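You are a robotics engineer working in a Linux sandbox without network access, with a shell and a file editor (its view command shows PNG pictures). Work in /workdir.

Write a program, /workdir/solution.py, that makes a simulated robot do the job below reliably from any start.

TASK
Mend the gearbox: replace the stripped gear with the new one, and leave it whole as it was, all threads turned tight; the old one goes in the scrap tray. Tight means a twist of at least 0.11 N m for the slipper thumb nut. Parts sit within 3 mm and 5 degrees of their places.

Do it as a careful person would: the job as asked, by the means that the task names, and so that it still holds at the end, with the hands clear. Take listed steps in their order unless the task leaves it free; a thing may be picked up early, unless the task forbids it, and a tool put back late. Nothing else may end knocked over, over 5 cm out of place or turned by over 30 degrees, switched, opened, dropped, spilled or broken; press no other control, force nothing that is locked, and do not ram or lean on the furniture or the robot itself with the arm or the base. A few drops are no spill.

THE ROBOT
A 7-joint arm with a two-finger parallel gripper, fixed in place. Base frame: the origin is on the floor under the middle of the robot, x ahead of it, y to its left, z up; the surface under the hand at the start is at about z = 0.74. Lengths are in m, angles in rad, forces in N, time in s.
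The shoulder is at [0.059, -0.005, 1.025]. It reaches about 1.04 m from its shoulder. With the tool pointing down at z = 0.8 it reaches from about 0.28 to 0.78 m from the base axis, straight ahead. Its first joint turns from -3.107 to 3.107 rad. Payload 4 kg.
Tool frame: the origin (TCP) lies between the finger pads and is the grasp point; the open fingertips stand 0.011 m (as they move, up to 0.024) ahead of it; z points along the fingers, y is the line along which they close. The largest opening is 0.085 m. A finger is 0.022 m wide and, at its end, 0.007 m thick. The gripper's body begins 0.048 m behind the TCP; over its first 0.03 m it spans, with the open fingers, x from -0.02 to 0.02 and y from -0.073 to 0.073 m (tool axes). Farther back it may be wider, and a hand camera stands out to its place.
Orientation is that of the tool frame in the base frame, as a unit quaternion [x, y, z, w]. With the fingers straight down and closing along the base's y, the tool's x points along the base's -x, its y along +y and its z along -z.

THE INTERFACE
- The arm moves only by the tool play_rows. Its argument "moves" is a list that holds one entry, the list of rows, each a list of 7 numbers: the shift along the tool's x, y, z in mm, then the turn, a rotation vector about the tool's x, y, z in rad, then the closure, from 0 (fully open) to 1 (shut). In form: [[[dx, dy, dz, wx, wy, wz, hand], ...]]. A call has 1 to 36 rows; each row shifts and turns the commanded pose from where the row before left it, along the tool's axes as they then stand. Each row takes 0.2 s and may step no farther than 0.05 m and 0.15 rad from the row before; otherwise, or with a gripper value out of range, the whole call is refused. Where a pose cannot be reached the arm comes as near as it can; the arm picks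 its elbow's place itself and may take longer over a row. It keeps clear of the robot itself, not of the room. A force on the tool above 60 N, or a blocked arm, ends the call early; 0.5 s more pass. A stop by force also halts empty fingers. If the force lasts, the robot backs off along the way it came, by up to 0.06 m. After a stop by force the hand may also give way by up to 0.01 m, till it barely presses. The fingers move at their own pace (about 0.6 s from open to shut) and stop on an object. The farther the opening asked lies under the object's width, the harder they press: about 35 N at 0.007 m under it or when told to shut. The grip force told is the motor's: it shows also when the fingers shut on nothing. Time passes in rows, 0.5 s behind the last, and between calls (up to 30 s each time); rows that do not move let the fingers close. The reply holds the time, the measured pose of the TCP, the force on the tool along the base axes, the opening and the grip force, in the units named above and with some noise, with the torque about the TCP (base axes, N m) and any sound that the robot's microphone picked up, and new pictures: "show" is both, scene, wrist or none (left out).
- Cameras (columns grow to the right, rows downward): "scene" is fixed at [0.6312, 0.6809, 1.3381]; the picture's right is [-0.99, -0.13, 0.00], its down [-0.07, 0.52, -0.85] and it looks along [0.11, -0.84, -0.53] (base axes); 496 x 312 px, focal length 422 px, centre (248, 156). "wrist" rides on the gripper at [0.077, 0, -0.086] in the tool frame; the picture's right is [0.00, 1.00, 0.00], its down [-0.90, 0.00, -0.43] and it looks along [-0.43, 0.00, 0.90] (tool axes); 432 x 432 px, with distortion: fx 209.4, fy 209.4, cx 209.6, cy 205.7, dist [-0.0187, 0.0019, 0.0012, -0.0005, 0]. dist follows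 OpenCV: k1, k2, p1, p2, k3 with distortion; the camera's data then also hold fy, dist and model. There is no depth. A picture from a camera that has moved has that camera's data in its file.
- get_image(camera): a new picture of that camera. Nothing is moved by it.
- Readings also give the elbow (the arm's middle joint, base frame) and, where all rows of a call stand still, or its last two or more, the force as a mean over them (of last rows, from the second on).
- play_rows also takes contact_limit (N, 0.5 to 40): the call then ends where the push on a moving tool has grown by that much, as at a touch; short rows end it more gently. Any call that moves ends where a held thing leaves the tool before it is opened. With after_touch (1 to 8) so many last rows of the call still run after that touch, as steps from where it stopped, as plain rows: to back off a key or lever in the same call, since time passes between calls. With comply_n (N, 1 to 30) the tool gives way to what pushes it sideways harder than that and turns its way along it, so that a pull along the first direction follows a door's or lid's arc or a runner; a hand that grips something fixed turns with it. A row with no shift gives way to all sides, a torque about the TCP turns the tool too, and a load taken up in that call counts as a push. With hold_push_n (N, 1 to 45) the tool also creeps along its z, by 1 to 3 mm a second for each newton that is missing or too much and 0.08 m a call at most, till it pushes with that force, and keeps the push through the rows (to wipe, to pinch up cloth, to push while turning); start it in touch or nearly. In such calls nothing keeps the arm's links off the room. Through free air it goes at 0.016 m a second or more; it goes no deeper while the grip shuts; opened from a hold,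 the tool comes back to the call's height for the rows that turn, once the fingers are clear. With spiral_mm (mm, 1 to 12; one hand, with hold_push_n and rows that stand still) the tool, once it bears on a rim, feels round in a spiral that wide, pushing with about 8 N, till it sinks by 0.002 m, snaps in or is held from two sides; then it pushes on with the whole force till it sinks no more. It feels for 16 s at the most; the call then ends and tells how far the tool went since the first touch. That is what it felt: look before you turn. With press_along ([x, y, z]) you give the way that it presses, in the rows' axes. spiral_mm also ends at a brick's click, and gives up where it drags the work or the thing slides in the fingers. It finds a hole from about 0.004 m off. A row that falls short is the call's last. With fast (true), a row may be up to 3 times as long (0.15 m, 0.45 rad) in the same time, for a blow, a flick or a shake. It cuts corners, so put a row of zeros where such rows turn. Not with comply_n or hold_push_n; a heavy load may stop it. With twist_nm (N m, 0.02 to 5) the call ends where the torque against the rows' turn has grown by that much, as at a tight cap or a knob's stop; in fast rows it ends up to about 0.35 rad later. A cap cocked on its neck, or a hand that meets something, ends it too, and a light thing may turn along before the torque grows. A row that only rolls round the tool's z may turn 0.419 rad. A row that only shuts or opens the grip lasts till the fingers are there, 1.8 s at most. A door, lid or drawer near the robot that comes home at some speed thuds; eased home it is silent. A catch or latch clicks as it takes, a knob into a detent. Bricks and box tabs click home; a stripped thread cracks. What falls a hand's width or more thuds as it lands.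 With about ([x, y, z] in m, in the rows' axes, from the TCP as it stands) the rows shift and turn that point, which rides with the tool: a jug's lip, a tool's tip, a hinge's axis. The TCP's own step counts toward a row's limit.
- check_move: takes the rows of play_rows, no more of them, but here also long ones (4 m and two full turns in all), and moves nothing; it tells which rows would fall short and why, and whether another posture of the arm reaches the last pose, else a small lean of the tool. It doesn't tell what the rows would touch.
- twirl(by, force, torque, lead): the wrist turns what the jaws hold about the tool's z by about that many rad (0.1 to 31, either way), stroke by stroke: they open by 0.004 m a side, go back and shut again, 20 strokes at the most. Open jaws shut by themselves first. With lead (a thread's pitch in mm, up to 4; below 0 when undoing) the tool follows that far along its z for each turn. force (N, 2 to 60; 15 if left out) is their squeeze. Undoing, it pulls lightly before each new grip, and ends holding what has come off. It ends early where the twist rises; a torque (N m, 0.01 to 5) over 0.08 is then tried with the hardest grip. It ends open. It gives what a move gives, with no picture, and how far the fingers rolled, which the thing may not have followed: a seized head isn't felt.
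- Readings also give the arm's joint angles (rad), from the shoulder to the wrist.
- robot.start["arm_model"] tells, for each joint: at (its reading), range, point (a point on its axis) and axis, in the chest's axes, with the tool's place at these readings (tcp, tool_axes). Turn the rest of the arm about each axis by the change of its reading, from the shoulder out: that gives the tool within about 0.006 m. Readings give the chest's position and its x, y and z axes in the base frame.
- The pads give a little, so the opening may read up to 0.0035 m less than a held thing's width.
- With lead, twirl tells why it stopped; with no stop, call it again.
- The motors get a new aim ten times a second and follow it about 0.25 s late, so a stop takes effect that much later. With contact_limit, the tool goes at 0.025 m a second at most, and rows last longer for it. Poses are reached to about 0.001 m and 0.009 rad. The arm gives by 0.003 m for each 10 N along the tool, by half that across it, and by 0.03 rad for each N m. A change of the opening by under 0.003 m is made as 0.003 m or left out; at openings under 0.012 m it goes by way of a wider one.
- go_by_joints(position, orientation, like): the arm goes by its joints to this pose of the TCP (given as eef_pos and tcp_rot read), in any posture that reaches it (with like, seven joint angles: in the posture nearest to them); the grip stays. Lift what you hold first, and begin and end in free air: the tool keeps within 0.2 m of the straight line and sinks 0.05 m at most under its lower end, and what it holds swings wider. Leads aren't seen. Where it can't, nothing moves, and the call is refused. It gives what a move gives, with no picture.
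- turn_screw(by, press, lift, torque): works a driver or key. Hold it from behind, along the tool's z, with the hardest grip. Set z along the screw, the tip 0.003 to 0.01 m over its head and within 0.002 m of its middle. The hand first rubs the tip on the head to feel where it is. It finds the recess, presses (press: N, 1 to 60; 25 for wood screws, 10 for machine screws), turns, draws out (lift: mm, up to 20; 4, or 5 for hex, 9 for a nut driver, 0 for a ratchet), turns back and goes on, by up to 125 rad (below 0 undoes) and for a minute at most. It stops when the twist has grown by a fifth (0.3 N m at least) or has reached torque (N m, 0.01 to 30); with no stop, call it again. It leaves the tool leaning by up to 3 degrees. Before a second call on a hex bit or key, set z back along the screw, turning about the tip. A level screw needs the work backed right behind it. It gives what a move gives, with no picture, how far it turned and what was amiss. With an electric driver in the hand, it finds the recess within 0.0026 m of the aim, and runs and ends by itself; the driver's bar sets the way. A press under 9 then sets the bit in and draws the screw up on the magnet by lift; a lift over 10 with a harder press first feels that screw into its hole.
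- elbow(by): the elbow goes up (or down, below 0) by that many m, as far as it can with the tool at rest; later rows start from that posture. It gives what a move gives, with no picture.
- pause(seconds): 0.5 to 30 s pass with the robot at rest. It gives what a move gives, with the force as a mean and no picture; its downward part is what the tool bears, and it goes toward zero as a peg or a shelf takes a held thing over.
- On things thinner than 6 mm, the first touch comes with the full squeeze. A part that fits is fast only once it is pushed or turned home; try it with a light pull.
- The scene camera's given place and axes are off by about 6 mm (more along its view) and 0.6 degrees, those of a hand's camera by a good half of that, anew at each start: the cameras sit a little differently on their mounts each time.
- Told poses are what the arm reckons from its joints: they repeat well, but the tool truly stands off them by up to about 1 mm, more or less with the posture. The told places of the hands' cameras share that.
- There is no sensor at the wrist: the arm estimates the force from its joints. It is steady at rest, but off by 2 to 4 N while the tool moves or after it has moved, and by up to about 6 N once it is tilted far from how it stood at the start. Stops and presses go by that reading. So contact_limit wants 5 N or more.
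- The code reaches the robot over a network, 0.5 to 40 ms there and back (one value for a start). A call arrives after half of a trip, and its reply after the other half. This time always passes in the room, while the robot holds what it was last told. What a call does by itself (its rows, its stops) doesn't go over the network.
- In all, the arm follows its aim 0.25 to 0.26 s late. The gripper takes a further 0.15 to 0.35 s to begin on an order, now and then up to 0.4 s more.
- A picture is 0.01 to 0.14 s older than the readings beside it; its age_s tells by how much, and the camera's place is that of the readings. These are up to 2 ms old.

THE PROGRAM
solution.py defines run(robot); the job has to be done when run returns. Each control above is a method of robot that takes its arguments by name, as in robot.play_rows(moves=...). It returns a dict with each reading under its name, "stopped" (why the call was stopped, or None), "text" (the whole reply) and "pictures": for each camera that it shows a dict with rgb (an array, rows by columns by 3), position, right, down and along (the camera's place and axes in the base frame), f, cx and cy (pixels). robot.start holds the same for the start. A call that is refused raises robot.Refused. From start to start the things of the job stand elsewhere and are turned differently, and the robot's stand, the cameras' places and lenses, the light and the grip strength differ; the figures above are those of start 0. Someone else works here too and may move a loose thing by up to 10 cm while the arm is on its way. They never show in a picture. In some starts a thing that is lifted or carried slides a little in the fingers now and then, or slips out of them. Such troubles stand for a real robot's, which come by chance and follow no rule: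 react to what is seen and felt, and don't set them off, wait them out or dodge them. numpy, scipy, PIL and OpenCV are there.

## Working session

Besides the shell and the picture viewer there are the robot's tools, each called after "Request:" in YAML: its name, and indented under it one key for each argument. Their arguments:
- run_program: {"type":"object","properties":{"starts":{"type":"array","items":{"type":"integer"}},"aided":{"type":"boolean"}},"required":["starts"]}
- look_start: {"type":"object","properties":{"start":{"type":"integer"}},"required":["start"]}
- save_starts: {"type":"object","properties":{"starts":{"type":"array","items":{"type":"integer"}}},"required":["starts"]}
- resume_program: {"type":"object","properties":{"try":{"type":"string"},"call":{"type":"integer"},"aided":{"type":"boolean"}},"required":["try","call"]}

Start 0 reads:
time_s: 0.0
eef_pos: [0.4717, -0.271, 1.0496]
tcp_rot: [0.001, 1.0, 0.0, 0.001]
contact_force: [0.0, 0.0, 0.0]
ft_torque: [0.0, 0.0, 0.0]
opening: 0.0853
grasp_force: 0.1
joint angles: [-0.271, 0.468, 0.524, 1.285, -0.23, 1.445, -2.368]
elbow: [0.244, -0.0569, 1.3989]
chest position: [-0.0001, 0.0002, 1.0246]
chest axes: [[1.0, -0.0002, 0.0], [0.0002, 1.0, 0.0], [0.0, 0.0, 1.0]]
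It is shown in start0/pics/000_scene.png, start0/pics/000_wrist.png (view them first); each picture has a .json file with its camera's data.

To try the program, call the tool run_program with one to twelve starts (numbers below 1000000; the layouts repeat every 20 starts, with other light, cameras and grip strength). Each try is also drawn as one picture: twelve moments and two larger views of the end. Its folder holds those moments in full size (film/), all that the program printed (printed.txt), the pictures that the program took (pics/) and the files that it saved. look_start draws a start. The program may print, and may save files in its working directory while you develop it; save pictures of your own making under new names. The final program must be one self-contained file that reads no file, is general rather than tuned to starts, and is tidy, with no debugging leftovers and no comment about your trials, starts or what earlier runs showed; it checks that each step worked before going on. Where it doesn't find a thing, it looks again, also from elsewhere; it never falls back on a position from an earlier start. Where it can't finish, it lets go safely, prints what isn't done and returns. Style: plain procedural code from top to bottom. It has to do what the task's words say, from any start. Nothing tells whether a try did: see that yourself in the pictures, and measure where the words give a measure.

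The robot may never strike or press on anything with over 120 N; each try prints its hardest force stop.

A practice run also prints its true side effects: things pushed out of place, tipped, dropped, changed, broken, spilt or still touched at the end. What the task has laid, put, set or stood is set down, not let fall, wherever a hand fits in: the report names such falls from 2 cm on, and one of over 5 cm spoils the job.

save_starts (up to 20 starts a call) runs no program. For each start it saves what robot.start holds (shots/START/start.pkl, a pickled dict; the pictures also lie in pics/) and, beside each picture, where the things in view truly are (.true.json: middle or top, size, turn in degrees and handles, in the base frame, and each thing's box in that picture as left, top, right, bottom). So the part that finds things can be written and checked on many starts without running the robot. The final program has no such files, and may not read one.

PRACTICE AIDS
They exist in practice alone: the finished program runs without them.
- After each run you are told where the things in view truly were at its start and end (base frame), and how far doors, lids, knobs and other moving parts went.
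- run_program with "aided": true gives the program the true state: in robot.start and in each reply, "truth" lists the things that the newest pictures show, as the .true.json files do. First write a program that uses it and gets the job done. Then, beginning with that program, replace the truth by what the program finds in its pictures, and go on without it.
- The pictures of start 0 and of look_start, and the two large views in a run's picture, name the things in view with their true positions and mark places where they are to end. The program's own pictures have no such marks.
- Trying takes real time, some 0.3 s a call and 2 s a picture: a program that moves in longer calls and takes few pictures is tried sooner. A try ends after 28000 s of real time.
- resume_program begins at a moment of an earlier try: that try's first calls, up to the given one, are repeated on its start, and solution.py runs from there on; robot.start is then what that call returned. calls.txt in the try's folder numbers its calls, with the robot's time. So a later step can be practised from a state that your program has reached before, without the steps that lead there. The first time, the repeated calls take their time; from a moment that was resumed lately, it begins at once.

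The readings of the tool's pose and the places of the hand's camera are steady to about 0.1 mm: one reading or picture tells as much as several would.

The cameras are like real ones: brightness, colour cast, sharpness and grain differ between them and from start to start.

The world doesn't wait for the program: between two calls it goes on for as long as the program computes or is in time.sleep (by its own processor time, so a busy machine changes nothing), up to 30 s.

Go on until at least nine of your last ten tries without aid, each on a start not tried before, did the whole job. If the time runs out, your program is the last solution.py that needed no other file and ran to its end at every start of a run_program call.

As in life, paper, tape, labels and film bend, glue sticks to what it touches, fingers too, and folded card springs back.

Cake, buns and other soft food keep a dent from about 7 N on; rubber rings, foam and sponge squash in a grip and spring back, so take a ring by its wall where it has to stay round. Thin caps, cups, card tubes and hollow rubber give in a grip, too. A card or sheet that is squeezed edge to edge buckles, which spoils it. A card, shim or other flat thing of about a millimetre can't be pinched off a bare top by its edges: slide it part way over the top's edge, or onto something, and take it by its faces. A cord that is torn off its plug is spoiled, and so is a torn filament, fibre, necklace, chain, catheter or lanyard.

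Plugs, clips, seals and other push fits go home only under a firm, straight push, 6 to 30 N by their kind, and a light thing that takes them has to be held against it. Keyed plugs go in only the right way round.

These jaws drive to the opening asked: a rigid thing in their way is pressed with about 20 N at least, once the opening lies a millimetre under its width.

```bash
cd /workdir; ls -laR . | head -50; cat start0/pics/*.json; nproc; free -g; python3 -c "import numpy, scipy, cv2; print(numpy.__version__, scipy.__version__, cv2.__version__)"
```

```text
.:
total 16
drwxr-xr-x  4 agent agent 4096 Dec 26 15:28 .
drwxr-xr-x 22 root  root  4096 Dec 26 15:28 ..
drwxr-xr-x  2 agent agent 4096 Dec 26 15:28 pics
drwxr-xr-x  3 agent agent 4096 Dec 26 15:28 start0

./pics:
total 8
drwxr-xr-x 2 agent agent 4096 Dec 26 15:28 .
drwxr-xr-x 4 agent agent 4096 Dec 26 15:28 ..

./start0:
total 12
drwxr-xr-x 3 agent agent 4096 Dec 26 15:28 .
drwxr-xr-x 4 agent agent 4096 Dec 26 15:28 ..
drwxr-xr-x 2 agent agent 4096 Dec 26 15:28 pics

./start0/pics:
total 424
drwxr-xr-x 2 agent agent   4096 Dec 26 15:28 .
drwxr-xr-x 3 agent agent   4096 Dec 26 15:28 ..
-rw-r--r-- 1 agent agent    197 Jan  1  1970 000_scene.json
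-rw-r--r-- 1 agent agent 206014 Jan  1  1970 000_scene.png
-rw-r--r-- 1 agent agent    274 Jan  1  1970 000_wrist.json
-rw-r--r-- 1 agent agent 207934 Jan  1  1970 000_wrist.png
{"position": [0.6312, 0.6809, 1.3381], "right": [-0.9911, -0.1329, 0.0], "down": [-0.07, 0.5224, -0.8498], "along": [0.1129, -0.8423, -0.5271], "f": 422.4, "cx": 248.0, "cy": 156.0, "age_s": 0.075}{"position": [0.3946, -0.2711, 1.1352], "right": [0.0028, 1.0, 0.001], "down": [0.9014, -0.003, 0.4329], "along": [0.4329, -0.0003, -0.9014], "f": 209.4, "cx": 209.6, "cy": 205.7, "fy": 209.4, "dist": [-0.0187, 0.0019, 0.0012, -0.0005, 0], "model": "radial", "age_s": 0.084}2
               total        used        free      shared  buff/cache   available
Mem:               3           0           3           0           0           3
Swap:              0           0           0
2.3.5 1.16.1 4.12.0
```

View /workdir/start0/pics/000_scene.png

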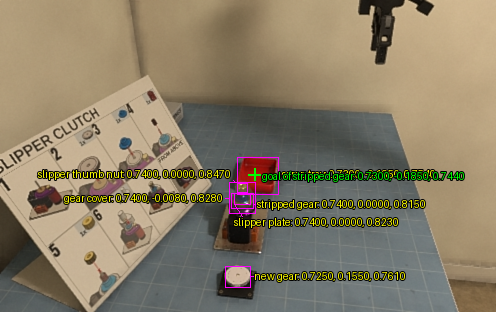

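View /workdir/start0/pics/000_wrist.png

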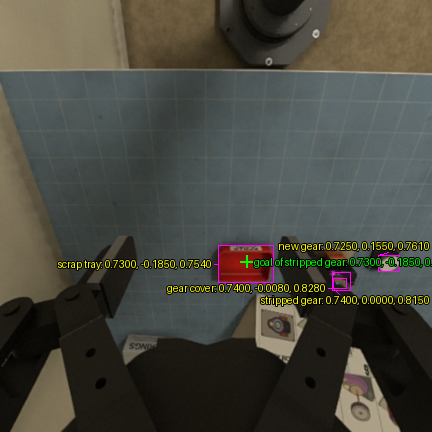

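Request:
save_starts:
  starts: [0,1,2,3,4,5,6,7,8,9,10,11,12,13,14,15,16,17,18,19]

```text
shots/0: start.pkl, pics/000_scene.true.json, pics/000_wrist.true.json
shots/1: start.pkl, pics/000_scene.true.json, pics/000_wrist.true.json
shots/2: start.pkl, pics/000_scene.true.json, pics/000_wrist.true.json
shots/3: start.pkl, pics/000_scene.true.json, pics/000_wrist.true.json
shots/4: start.pkl, pics/000_scene.true.json, pics/000_wrist.true.json
shots/5: start.pkl, pics/000_scene.true.json, pics/000_wrist.true.json
shots/6: start.pkl, pics/000_scene.true.json, pics/000_wrist.true.json
shots/7: start.pkl, pics/000_scene.true.json, pics/000_wrist.true.json
shots/8: start.pkl, pics/000_scene.true.json, pics/000_wrist.true.json
shots/9: start.pkl, pics/000_scene.true.json, pics/000_wrist.true.json
shots/10: start.pkl, pics/000_scene.true.json, pics/000_wrist.true.json
shots/11: start.pkl, pics/000_scene.true.json, pics/000_wrist.true.json
shots/12: start.pkl, pics/000_scene.true.json, pics/000_wrist.true.json
shots/13: start.pkl, pics/000_scene.true.json, pics/000_wrist.true.json
shots/14: start.pkl, pics/000_scene.true.json, pics/000_wrist.true.json
shots/15: start.pkl, pics/000_scene.true.json, pics/000_wrist.true.json
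shots/16: start.pkl, pics/000_scene.true.json, pics/000_wrist.true.json
shots/17: start.pkl, pics/000_scene.true.json, pics/000_wrist.true.json
shots/18: start.pkl, pics/000_scene.true.json, pics/000_wrist.true.json
shots/19: start.pkl, pics/000_scene.true.json, pics/000_wrist.true.json
```

```bash
cd /workdir; ls -R shots/0; cat shots/0/pics/*.true.json; python3 -c "
import pickle
d=pickle.load(open('shots/0/start.pkl','rb'))
for k,v in d.items():
    if k=='pictures':
        for c,p in v.items(): print(c,{a:(b if a!='rgb' else b.shape) for a,b in p.items()})
    else: print(k,v)
"
```

```text
shots/0:
pics
start.pkl

shots/0/pics:
000_scene.json
000_scene.png
000_scene.true.json
000_wrist.json
000_wrist.png
000_wrist.true.json
{"time_s": 0.0, "things": [{"name": "new gear", "centre": [0.725, 0.155, 0.761], "size": [0.043, 0.043, 0.006], "yaw": -90.0, "tilt": 0, "foot_top_z": [0.758, 0.764], "box": [225, 266, 250, 287]}, {"name": "slipper plate", "centre": [0.74, 0.0, 0.823], "size": [0.032, 0.032, 0.011], "yaw": -90.0, "tilt": 0, "foot_top_z": [0.818, 0.829], "box": [234, 193, 250, 204]}, {"name": "slipper thumb nut", "centre": [0.74, 0.0, 0.847], "size": [0.02, 0.02, 0.01], "yaw": -90.0, "tilt": 0, "foot_top_z": [0.842, 0.852], "box": [237, 183, 247, 192]}, {"name": "gear cover", "centre": [0.74, -0.008, 0.828], "size": [0.069, 0.054, 0.054], "yaw": -90.0, "tilt": 0, "foot_top_z": [0.801, 0.856], "box": [229, 182, 255, 213]}, {"name": "stripped gear", "centre": [0.74, 0.0, 0.815], "size": [0.043, 0.043, 0.006], "yaw": -90.0, "tilt": 0, "foot_top_z": [0.811, 0.818], "box": [231, 193, 253, 208]}, {"name": "scrap tray", "top": [0.73, -0.185, 0.744], "size": [0.11, 0.08], "yaw": -90.0}, {"name": "scrap tray", "centre": [0.73, -0.185, 0.754], "size": [0.12, 0.09, 0.028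], "yaw": -90.0, "tilt": 0, "foot_top_z": [0.74, 0.768], "box": [237, 157, 278, 194]}]}{"time_s": 0.0, "things": [{"name": "new gear", "centre": [0.725, 0.155, 0.761], "size": [0.043, 0.043, 0.006], "yaw": -90.0, "tilt": 0, "foot_top_z": [0.758, 0.764], "box": [378, 255, 399, 271]}, {"name": "slipper plate", "centre": [0.74, 0.0, 0.823], "size": [0.032, 0.032, 0.011], "yaw": -90.0, "tilt": 0, "foot_top_z": [0.818, 0.829]}, {"name": "slipper thumb nut", "centre": [0.74, 0.0, 0.847], "size": [0.02, 0.02, 0.01], "yaw": -90.0, "tilt": 0, "foot_top_z": [0.842, 0.852]}, {"name": "gear cover", "centre": [0.74, -0.008, 0.828], "size": [0.069, 0.054, 0.054], "yaw": -90.0, "tilt": 0, "foot_top_z": [0.801, 0.856], "box": [332, 272, 350, 290]}, {"name": "stripped gear", "centre": [0.74, 0.0, 0.815], "size": [0.043, 0.043, 0.006], "yaw": -90.0, "tilt": 0, "foot_top_z": [0.811, 0.818], "box": [333, 278, 346, 288]}, {"name": "scrap tray", "top": [0.73, -0.185, 0.744], "size": [0.11, 0.08], "yaw": -90.0}, {"name": "scrap tray", "centre": [0.73, -0.185, 0.754], "size": [0.12, 0.09, 0.028], "yaw": -90.0, "tilt": 0, "foot_top_z": [0.74, 0.768], "box": [218, 245, 273, 282]}]}stopped None
text time_s: 0.0
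eef_pos: [0.4717, -0.271, 1.0496]
tcp_rot: [0.001, 1.0, 0.0, 0.001]
contact_force: [0.0, 0.0, 0.0]
ft_torque: [0.0, 0.0, 0.0]
opening: 0.0853
grasp_force: 0.1
joint angles: [-0.271, 0.468, 0.524, 1.285, -0.23, 1.445, -2.368]
elbow: [0.244, -0.0569, 1.3989]
chest position: [-0.0001, 0.0002, 1.0246]
chest axes: [[1.0, -0.0002, 0.0], [0.0002, 1.0, 0.0], [0.0, 0.0, 1.0]]
time_s 0.0
eef_pos [0.4717, -0.271, 1.0496]
tcp_rot [0.001, 1.0, 0.0, 0.001]
contact_force [0.0, 0.0, 0.0]
ft_torque [0.0, 0.0, 0.0]
opening 0.0853
grasp_force 0.1
joint angles [-0.271, 0.468, 0.524, 1.285, -0.23, 1.445, -2.368]
elbow [0.244, -0.0569, 1.3989]
chest position [-0.0001, 0.0002, 1.0246]
chest axes [[1.0, -0.0002, 0.0], [0.0002, 1.0, 0.0], [0.0, 0.0, 1.0]]
scene {'position': array([0.6312, 0.6809, 1.3381]), 'right': array([-0.9911, -0.1329,  0.    ]), 'down': array([-0.07  ,  0.5224, -0.8498]), 'along': array([ 0.1129, -0.8423, -0.5271]), 'f': 422.4, 'cx': 248.0, 'cy': 156.0, 'age_s': 0.075, 'rgb': (312, 496, 3)}
wrist {'position': array([ 0.3946, -0.2711,  1.1352]), 'right': array([0.0028, 1.    , 0.001 ]), 'down': array([ 0.9014, -0.003 ,  0.4329]), 'along': array([ 4.329e-01, -3.000e-04, -9.014e-01]), 'f': 209.4, 'cx': 209.6, 'cy': 205.7, 'fy': 209.4, 'dist': array([-0.0187,  0.0019,  0.0012, -0.0005,  0.    ]), 'model': 'radial', 'age_s': 0.084, 'rgb': (432, 432, 3)}
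arm_model {'at': [-0.26965, 0.46688, 0.5243, 1.28526, -0.23021, 1.44583, -2.36894], 'range': [[-3.05433, 3.05433], [-2.19911, 2.19911], [-3.05433, 3.05433], [0.03491, 2.53073], [-3.05433, 3.05433], [-2.04204, 2.04204], [-3.05433, 3.05433]], 'point': [[0.06, 0.0, -0.1284], [0.0586, -0.0052, 0.0], [0.1481, -0.0366, 0.1879], [0.2436, -0.0572, 0.3743], [0.3957, -0.1974, 0.3473], [0.4709, -0.2708, 0.3344], [0.4714, -0.2708, 0.1669]], 'axis': [[0.0, 0.0, 1.0], [0.2664, 0.9639, 0.0], [-0.4339, 0.1199, -0.893], [0.6615, 0.7153, -0.2254], [-0.7091, 0.6944, 0.1224], [0.6997, 0.7144, 0.0011], [-0.0024, 0.0009, 1.0]], 'slides': [False, False, False, False, False, False, False], 'tcp': [0.4718, -0.271, 0.0249], 'tool_axes': [[-1.0, 0.0023, -0.0024], [0.0023, 1.0, -0.0009], [0.0024, -0.0009, -1.0]]}
```

```bash
cd /workdir; python3 -c "
import pickle,json,numpy as np
from PIL import Image
for s in range(20):
    d=pickle.load(open(f'shots/{s}/start.pkl','rb'))
    t=json.load(open(f'shots/{s}/pics/000_scene.true.json'))['things']
    print(s,d['eef_pos'],d['tcp_rot'],d['chest position'],d['pictures']['scene']['position'],d['pictures']['scene']['f'],d['pictures']['scene']['rgb'].shape,d['pictures']['wrist']['rgb'].shape,d['pictures']['wrist']['f'])
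    for x in t: print('    ',x['name'],x.get('centre',x.get('top')),x['size'],x['yaw'],x.get('foot_top_z'))
ims=[pickle.load(open(f'shots/{s}/start.pkl','rb'))['pictures']['scene']['rgb'] for s in range(20)]
W=np.vstack([np.hstack(ims[i*4:i*4+4]) for i in range(5)])
Image.fromarray(W).save('pics/all_scene.png')
ims=[pickle.load(open(f'shots/{s}/start.pkl','rb'))['pictures']['wrist']['rgb'] for s in range(20)]
W=np.vstack([np.hstack(ims[i*5:i*5+5]) for i in range(4)])
Image.fromarray(W).save('pics/all_wrist.png')
"
```

```text
0 [0.4717, -0.271, 1.0496] [0.001, 1.0, 0.0, 0.001] [-0.0001, 0.0002, 1.0246] [0.6312 0.6809 1.3381] 422.4 (312, 496, 3) (432, 432, 3) 209.4
     new gear [0.725, 0.155, 0.761] [0.043, 0.043, 0.006] -90.0 [0.758, 0.764]
     slipper plate [0.74, 0.0, 0.823] [0.032, 0.032, 0.011] -90.0 [0.818, 0.829]
     slipper thumb nut [0.74, 0.0, 0.847] [0.02, 0.02, 0.01] -90.0 [0.842, 0.852]
     gear cover [0.74, -0.008, 0.828] [0.069, 0.054, 0.054] -90.0 [0.801, 0.856]
     stripped gear [0.74, 0.0, 0.815] [0.043, 0.043, 0.006] -90.0 [0.811, 0.818]
     scrap tray [0.73, -0.185, 0.744] [0.11, 0.08] -90.0 None
     scrap tray [0.73, -0.185, 0.754] [0.12, 0.09, 0.028] -90.0 [0.74, 0.768]
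1 [0.4913, 0.0704, 1.0536] [0.001, 1.0, 0.0, 0.0] [0.0001, -0.0001, 1.0246] [ 0.2828 -0.5983  1.4748] 428.6 (312, 496, 3) (432, 432, 3) 209.4
     new gear [0.625, 0.055, 0.761] [0.043, 0.043, 0.006] -90.0 [0.758, 0.764]
     slipper plate [0.64, -0.1, 0.823] [0.032, 0.032, 0.011] -90.0 [0.818, 0.829]
     slipper thumb nut [0.64, -0.1, 0.847] [0.02, 0.02, 0.01] -90.0 [0.842, 0.852]
     gear cover [0.64, -0.108, 0.828] [0.069, 0.054, 0.054] -90.0 [0.801, 0.856]
     stripped gear [0.64, -0.1, 0.815] [0.043, 0.043, 0.006] -90.0 [0.811, 0.818]
     scrap tray [0.63, -0.285, 0.744] [0.11, 0.08] -90.0 None
2 [0.3072, -0.32, 1.1326] [0.0, 1.0, 0.0, 0.0] [-0.0, -0.0001, 1.0246] [0.167  0.5242 1.8144] 428.6 (312, 496, 3) (432, 432, 3) 209.4
     new gear [0.575, 0.055, 0.761] [0.043, 0.043, 0.006] -90.0 [0.758, 0.764]
     slipper plate [0.59, -0.1, 0.823] [0.032, 0.032, 0.011] -90.0 [0.818, 0.829]
     slipper thumb nut [0.59, -0.1, 0.847] [0.02, 0.02, 0.01] -90.0 [0.842, 0.852]
     gear cover [0.59, -0.108, 0.828] [0.069, 0.054, 0.054] -90.0 [0.801, 0.856]
     stripped gear [0.59, -0.1, 0.815] [0.043, 0.043, 0.006] -90.0 [0.811, 0.818]
     scrap tray [0.58, -0.285, 0.744] [0.11, 0.08] -90.0 None
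3 [0.4318, -0.1578, 1.1079] [0.0, 1.0, 0.0, 0.0] [-0.0002, -0.0001, 1.0248] [0.5609 0.4777 1.5767] 428.6 (312, 496, 3) (432, 432, 3) 209.4
     new gear [0.725, 0.105, 0.761] [0.043, 0.043, 0.006] -90.0 [0.758, 0.764]
     slipper plate [0.74, -0.05, 0.823] [0.032, 0.032, 0.011] -90.0 [0.818, 0.829]
     slipper thumb nut [0.74, -0.05, 0.847] [0.02, 0.02, 0.01] -90.0 [0.842, 0.852]
     gear cover [0.74, -0.058, 0.828] [0.069, 0.054, 0.054] -90.0 [0.801, 0.856]
     stripped gear [0.74, -0.05, 0.815] [0.043, 0.043, 0.006] -90.0 [0.811, 0.818]
     scrap tray [0.73, -0.235, 0.744] [0.11, 0.08] -90.0 None
4 [0.459, -0.0325, 1.0313] [0.0, 1.0, 0.0, 0.001] [0.0, 0.0001, 1.0249] [ 0.249  -0.5178  1.8331] 428.6 (312, 496, 3) (432, 432, 3) 209.4
     new gear [0.725, 0.155, 0.761] [0.043, 0.043, 0.006] -90.0 [0.758, 0.764]
     slipper plate [0.74, 0.0, 0.823] [0.032, 0.032, 0.011] -90.0 [0.818, 0.829]
     slipper thumb nut [0.74, 0.0, 0.847] [0.02, 0.02, 0.01] -90.0 [0.842, 0.852]
     gear cover [0.74, -0.008, 0.828] [0.069, 0.054, 0.054] -90.0 [0.801, 0.856]
     stripped gear [0.74, 0.0, 0.815] [0.043, 0.043, 0.006] -90.0 [0.811, 0.818]
     scrap tray [0.73, -0.185, 0.744] [0.11, 0.08] -90.0 None
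     scrap tray [0.73, -0.185, 0.754] [0.12, 0.09, 0.028] -90.0 [0.74, 0.768]
5 [0.4589, 0.1488, 1.0371] [0.0, 1.0, -0.002, 0.0] [-0.0002, -0.0002, 1.0247] [0.3684 0.5226 1.4059] 427.8 (312, 496, 3) (432, 432, 3) 209.4
     new gear [0.625, 0.105, 0.761] [0.043, 0.043, 0.006] -90.0 [0.758, 0.764]
     slipper plate [0.64, -0.05, 0.823] [0.032, 0.032, 0.011] -90.0 [0.818, 0.829]
     slipper thumb nut [0.64, -0.05, 0.847] [0.02, 0.02, 0.01] -90.0 [0.842, 0.852]
     gear cover [0.64, -0.058, 0.828] [0.069, 0.054, 0.054] -90.0 [0.801, 0.856]
     stripped gear [0.64, -0.05, 0.815] [0.043, 0.043, 0.006] -90.0 [0.811, 0.818]
     scrap tray [0.63, -0.235, 0.744] [0.11, 0.08] -90.0 None
6 [0.4577, -0.0432, 1.0868] [0.0, 1.0, 0.0, 0.001] [-0.0, -0.0001, 1.0249] [0.2198 0.6629 1.4008] 428.6 (312, 496, 3) (432, 432, 3) 209.4
     new gear [0.575, 0.205, 0.761] [0.043, 0.043, 0.006] -90.0 [0.758, 0.764]
     slipper plate [0.59, 0.05, 0.823] [0.032, 0.032, 0.011] -90.0 [0.818, 0.829]
     slipper thumb nut [0.59, 0.05, 0.847] [0.02, 0.02, 0.01] -90.0 [0.842, 0.852]
     gear cover [0.59, 0.042, 0.828] [0.069, 0.054, 0.054] -90.0 [0.801, 0.856]
     stripped gear [0.59, 0.05, 0.815] [0.043, 0.043, 0.006] -90.0 [0.811, 0.818]
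     scrap tray [0.58, -0.135, 0.744] [0.11, 0.08] -90.0 None
     scrap tray [0.58, -0.135, 0.754] [0.12, 0.09, 0.028] -90.0 [0.74, 0.768]
7 [0.3739, 0.2677, 1.1351] [0.001, 1.0, 0.0, 0.001] [-0.0, 0.0001, 1.0248] [ 0.1983 -0.4804  1.4801] 428.6 (312, 496, 3) (432, 432, 3) 209.4
     new gear [0.675, 0.155, 0.761] [0.043, 0.043, 0.006] -90.0 [0.758, 0.764]
     slipper plate [0.69, 0.0, 0.823] [0.032, 0.032, 0.011] -90.0 [0.818, 0.829]
     slipper thumb nut [0.69, 0.0, 0.847] [0.02, 0.02, 0.01] -90.0 [0.842, 0.852]
     gear cover [0.69, -0.008, 0.828] [0.069, 0.054, 0.054] -90.0 [0.801, 0.856]
     stripped gear [0.69, 0.0, 0.815] [0.043, 0.043, 0.006] -90.0 [0.811, 0.818]
     scrap tray [0.68, -0.185, 0.744] [0.11, 0.08] -90.0 None
8 [0.3782, -0.2613, 1.1407] [0.001, 1.0, 0.0, 0.0] [-0.0001, -0.0002, 1.0247] [0.4018 0.4828 1.5956] 428.6 (312, 496, 3) (432, 432, 3) 209.4
     new gear [0.725, 0.205, 0.761] [0.043, 0.043, 0.006] -90.0 [0.758, 0.764]
     slipper plate [0.74, 0.05, 0.823] [0.032, 0.032, 0.011] -90.0 [0.818, 0.829]
     slipper thumb nut [0.74, 0.05, 0.847] [0.02, 0.02, 0.01] -90.0 [0.842, 0.852]
     gear cover [0.74, 0.042, 0.828] [0.069, 0.054, 0.054] -90.0 [0.801, 0.856]
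     stripped gear [0.74, 0.05, 0.815] [0.043, 0.043, 0.006] -90.0 [0.811, 0.818]
     scrap tray [0.635, 0.083, 0.744] [0.11, 0.08] -84.0 None
9 [0.3886, 0.2469, 1.1169] [0.002, 1.0, 0.003, -0.001] [0.0002, 0.0001, 1.0249] [ 0.434  -0.1407  1.784 ] 428.6 (312, 496, 3) (432, 432, 3) 209.4
     new gear [0.725, 0.105, 0.761] [0.043, 0.043, 0.006] -90.0 [0.758, 0.764]
     slipper plate [0.74, -0.05, 0.823] [0.032, 0.032, 0.011] -90.0 [0.818, 0.829]
     slipper thumb nut [0.74, -0.05, 0.847] [0.02, 0.02, 0.01] -90.0 [0.842, 0.852]
     gear cover [0.74, -0.058, 0.828] [0.069, 0.054, 0.054] -90.0 [0.801, 0.856]
     stripped gear [0.74, -0.05, 0.815] [0.043, 0.043, 0.006] -90.0 [0.811, 0.818]
     scrap tray [0.73, -0.235, 0.744] [0.11, 0.08] -90.0 None
10 [0.4559, -0.0624, 1.0408] [0.0, 1.0, 0.0, 0.001] [-0.0002, 0.0001, 1.025] [ 0.4037 -0.4988  1.5715] 428.6 (312, 496, 3) (432, 432, 3) 209.4
     new gear [0.575, 0.155, 0.761] [0.043, 0.043, 0.006] -90.0 [0.758, 0.764]
     slipper plate [0.59, 0.0, 0.823] [0.032, 0.032, 0.011] -90.0 [0.818, 0.829]
     slipper thumb nut [0.59, 0.0, 0.847] [0.02, 0.02, 0.01] -90.0 [0.842, 0.852]
     gear cover [0.59, -0.008, 0.828] [0.069, 0.054, 0.054] -90.0 [0.801, 0.856]
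     stripped gear [0.59, 0.0, 0.815] [0.043, 0.043, 0.006] -90.0 [0.811, 0.818]
     scrap tray [0.58, -0.185, 0.744] [0.11, 0.08] -90.0 None
     scrap tray [0.58, -0.185, 0.754] [0.12, 0.09, 0.028] -90.0 [0.74, 0.768]
     leaflet [0.797, -0.091, 0.873] [0.42, 0.193, 0.265] -75.0 [0.74, 1.005]
11 [0.3763, -0.3039, 1.0753] [0.0, 1.0, 0.0, 0.001] [0.0, 0.0001, 1.025] [0.4022 0.3834 1.5349] 417.6 (312, 496, 3) (432, 432, 3) 209.4
     new gear [0.575, 0.055, 0.761] [0.043, 0.043, 0.006] -90.0 [0.758, 0.764]
     slipper plate [0.59, -0.1, 0.823] [0.032, 0.032, 0.011] -90.0 [0.818, 0.829]
     slipper thumb nut [0.59, -0.1, 0.847] [0.02, 0.02, 0.01] -90.0 [0.842, 0.852]
     gear cover [0.59, -0.108, 0.828] [0.069, 0.054, 0.054] -90.0 [0.801, 0.856]
     stripped gear [0.59, -0.1, 0.815] [0.043, 0.043, 0.006] -90.0 [0.811, 0.818]
     scrap tray [0.58, -0.285, 0.744] [0.11, 0.08] -90.0 None
     scrap tray [0.58, -0.285, 0.754] [0.12, 0.09, 0.028] -90.0 [0.74, 0.768]
12 [0.4356, -0.1467, 1.1304] [0.0, 1.0, 0.0, 0.0] [-0.0001, 0.0001, 1.0247] [0.2245 0.393  1.4342] 428.6 (312, 496, 3) (432, 432, 3) 209.4
     new gear [0.675, 0.155, 0.761] [0.043, 0.043, 0.006] -90.0 [0.758, 0.764]
     slipper plate [0.69, 0.0, 0.823] [0.032, 0.032, 0.011] -90.0 [0.818, 0.829]
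     slipper thumb nut [0.69, 0.0, 0.847] [0.02, 0.02, 0.01] -90.0 [0.842, 0.852]
     gear cover [0.69, -0.008, 0.828] [0.069, 0.054, 0.054] -90.0 [0.801, 0.856]
     stripped gear [0.69, 0.0, 0.815] [0.043, 0.043, 0.006] -90.0 [0.811, 0.818]
     scrap tray [0.68, -0.185, 0.744] [0.11, 0.08] -90.0 None
13 [0.4526, -0.0811, 1.0555] [0.0, 1.0, 0.0, 0.0] [-0.0001, 0.0, 1.0249] [0.2455 0.4863 1.4796] 428.6 (312, 496, 3) (432, 432, 3) 209.4
     new gear [0.575, 0.205, 0.761] [0.043, 0.043, 0.006] -90.0 [0.758, 0.764]
     slipper plate [0.59, 0.05, 0.823] [0.032, 0.032, 0.011] -90.0 [0.818, 0.829]
     slipper thumb nut [0.59, 0.05, 0.847] [0.02, 0.02, 0.01] -90.0 [0.842, 0.852]
     gear cover [0.59, 0.042, 0.828] [0.069, 0.054, 0.054] -90.0 [0.801, 0.856]
     stripped gear [0.59, 0.05, 0.815] [0.043, 0.043, 0.006] -90.0 [0.811, 0.818]
     scrap tray [0.58, -0.135, 0.744] [0.11, 0.08] -90.0 None
     scrap tray [0.58, -0.135, 0.754] [0.12, 0.09, 0.028] -90.0 [0.74, 0.768]
     leaflet [0.789, -0.069, 0.873] [0.42, 0.193, 0.265] -97.0 [0.74, 1.005]
14 [0.4367, 0.143, 1.0352] [0.002, 1.0, 0.002, -0.001] [-0.0002, 0.0001, 1.0248] [ 0.3606 -0.3541  1.5805] 428.6 (312, 496, 3) (432, 432, 3) 209.4
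     new gear [0.675, 0.205, 0.761] [0.043, 0.043, 0.006] -90.0 [0.758, 0.764]
     slipper plate [0.69, 0.05, 0.823] [0.032, 0.032, 0.011] -90.0 [0.818, 0.829]
     slipper thumb nut [0.69, 0.05, 0.847] [0.02, 0.02, 0.01] -90.0 [0.842, 0.852]
     gear cover [0.69, 0.042, 0.828] [0.069, 0.054, 0.054] -90.0 [0.801, 0.856]
     stripped gear [0.69, 0.05, 0.815] [0.043, 0.043, 0.006] -90.0 [0.811, 0.818]
     scrap tray [0.776, 0.179, 0.744] [0.11, 0.08] 100.0 None
     scrap tray [0.776, 0.179, 0.754] [0.12, 0.09, 0.028] 100.0 [0.74, 0.768]
15 [0.3881, -0.165, 1.139] [-0.001, 1.0, 0.001, 0.0] [-0.0, -0.0, 1.0247] [0.4978 0.5084 1.5946] 428.6 (312, 496, 3) (432, 432, 3) 209.4
     new gear [0.675, 0.205, 0.761] [0.043, 0.043, 0.006] -90.0 [0.758, 0.764]
     slipper plate [0.69, 0.05, 0.823] [0.032, 0.032, 0.011] -90.0 [0.818, 0.829]
     slipper thumb nut [0.69, 0.05, 0.847] [0.02, 0.02, 0.01] -90.0 [0.842, 0.852]
     gear cover [0.69, 0.042, 0.828] [0.069, 0.054, 0.054] -90.0 [0.801, 0.856]
     stripped gear [0.69, 0.05, 0.815] [0.043, 0.043, 0.006] -90.0 [0.811, 0.818]
     scrap tray [0.68, -0.135, 0.744] [0.11, 0.08] -90.0 None
16 [0.5236, 0.1465, 1.086] [0.001, 1.0, 0.0, 0.001] [0.0001, -0.0, 1.0247] [ 0.3359 -0.4454  1.5226] 428.6 (312, 496, 3) (432, 432, 3) 209.4
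     new gear [0.725, 0.155, 0.761] [0.043, 0.043, 0.006] -90.0 [0.758, 0.764]
     slipper plate [0.74, 0.0, 0.823] [0.032, 0.032, 0.011] -90.0 [0.818, 0.829]
     slipper thumb nut [0.74, 0.0, 0.847] [0.02, 0.02, 0.01] -90.0 [0.842, 0.852]
     gear cover [0.74, -0.008, 0.828] [0.069, 0.054, 0.054] -90.0 [0.801, 0.856]
     stripped gear [0.74, 0.0, 0.815] [0.043, 0.043, 0.006] -90.0 [0.811, 0.818]
     scrap tray [0.73, -0.185, 0.744] [0.11, 0.08] -90.0 None
17 [0.3502, -0.3121, 1.0818] [0.001, 1.0, 0.0, 0.0] [0.0001, 0.0001, 1.0246] [0.0814 0.4457 1.3827] 428.6 (312, 496, 3) (432, 432, 3) 209.4
     new gear [0.675, 0.205, 0.761] [0.043, 0.043, 0.006] -90.0 [0.758, 0.764]
     slipper plate [0.69, 0.05, 0.823] [0.032, 0.032, 0.011] -90.0 [0.818, 0.829]
     slipper thumb nut [0.69, 0.05, 0.847] [0.02, 0.02, 0.01] -90.0 [0.842, 0.852]
     gear cover [0.69, 0.042, 0.828] [0.069, 0.054, 0.054] -90.0 [0.801, 0.856]
     stripped gear [0.69, 0.05, 0.815] [0.043, 0.043, 0.006] -90.0 [0.811, 0.818]
     scrap tray [0.68, -0.135, 0.744] [0.11, 0.08] -90.0 None
18 [0.3981, -0.1439, 1.1342] [-0.001, 1.0, 0.0, 0.0] [0.0, -0.0, 1.0248] [0.5231 0.5323 1.5268] 422.7 (312, 496, 3) (432, 432, 3) 209.4
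     new gear [0.625, 0.205, 0.761] [0.043, 0.043, 0.006] -90.0 [0.758, 0.764]
     slipper plate [0.64, 0.05, 0.823] [0.032, 0.032, 0.011] -90.0 [0.818, 0.829]
     slipper thumb nut [0.64, 0.05, 0.847] [0.02, 0.02, 0.01] -90.0 [0.842, 0.852]
     gear cover [0.64, 0.042, 0.828] [0.069, 0.054, 0.054] -90.0 [0.801, 0.856]
     stripped gear [0.64, 0.05, 0.815] [0.043, 0.043, 0.006] -90.0 [0.811, 0.818]
     scrap tray [0.63, -0.135, 0.744] [0.11, 0.08] -90.0 None
19 [0.4345, 0.1512, 1.1093] [0.001, 1.0, 0.001, 0.001] [0.0001, -0.0002, 1.0247] [ 0.1692 -0.5606  1.4531] 428.6 (312, 496, 3) (432, 432, 3) 209.4
     new gear [0.625, 0.055, 0.761] [0.043, 0.043, 0.006] -90.0 [0.758, 0.764]
     slipper plate [0.64, -0.1, 0.823] [0.032, 0.032, 0.011] -90.0 [0.818, 0.829]
     slipper thumb nut [0.64, -0.1, 0.847] [0.02, 0.02, 0.01] -90.0 [0.842, 0.852]
     gear cover [0.64, -0.108, 0.828] [0.069, 0.054, 0.054] -90.0 [0.801, 0.856]
     stripped gear [0.64, -0.1, 0.815] [0.043, 0.043, 0.006] -90.0 [0.811, 0.818]
     scrap tray [0.63, -0.285, 0.744] [0.11, 0.08] -90.0 None
```

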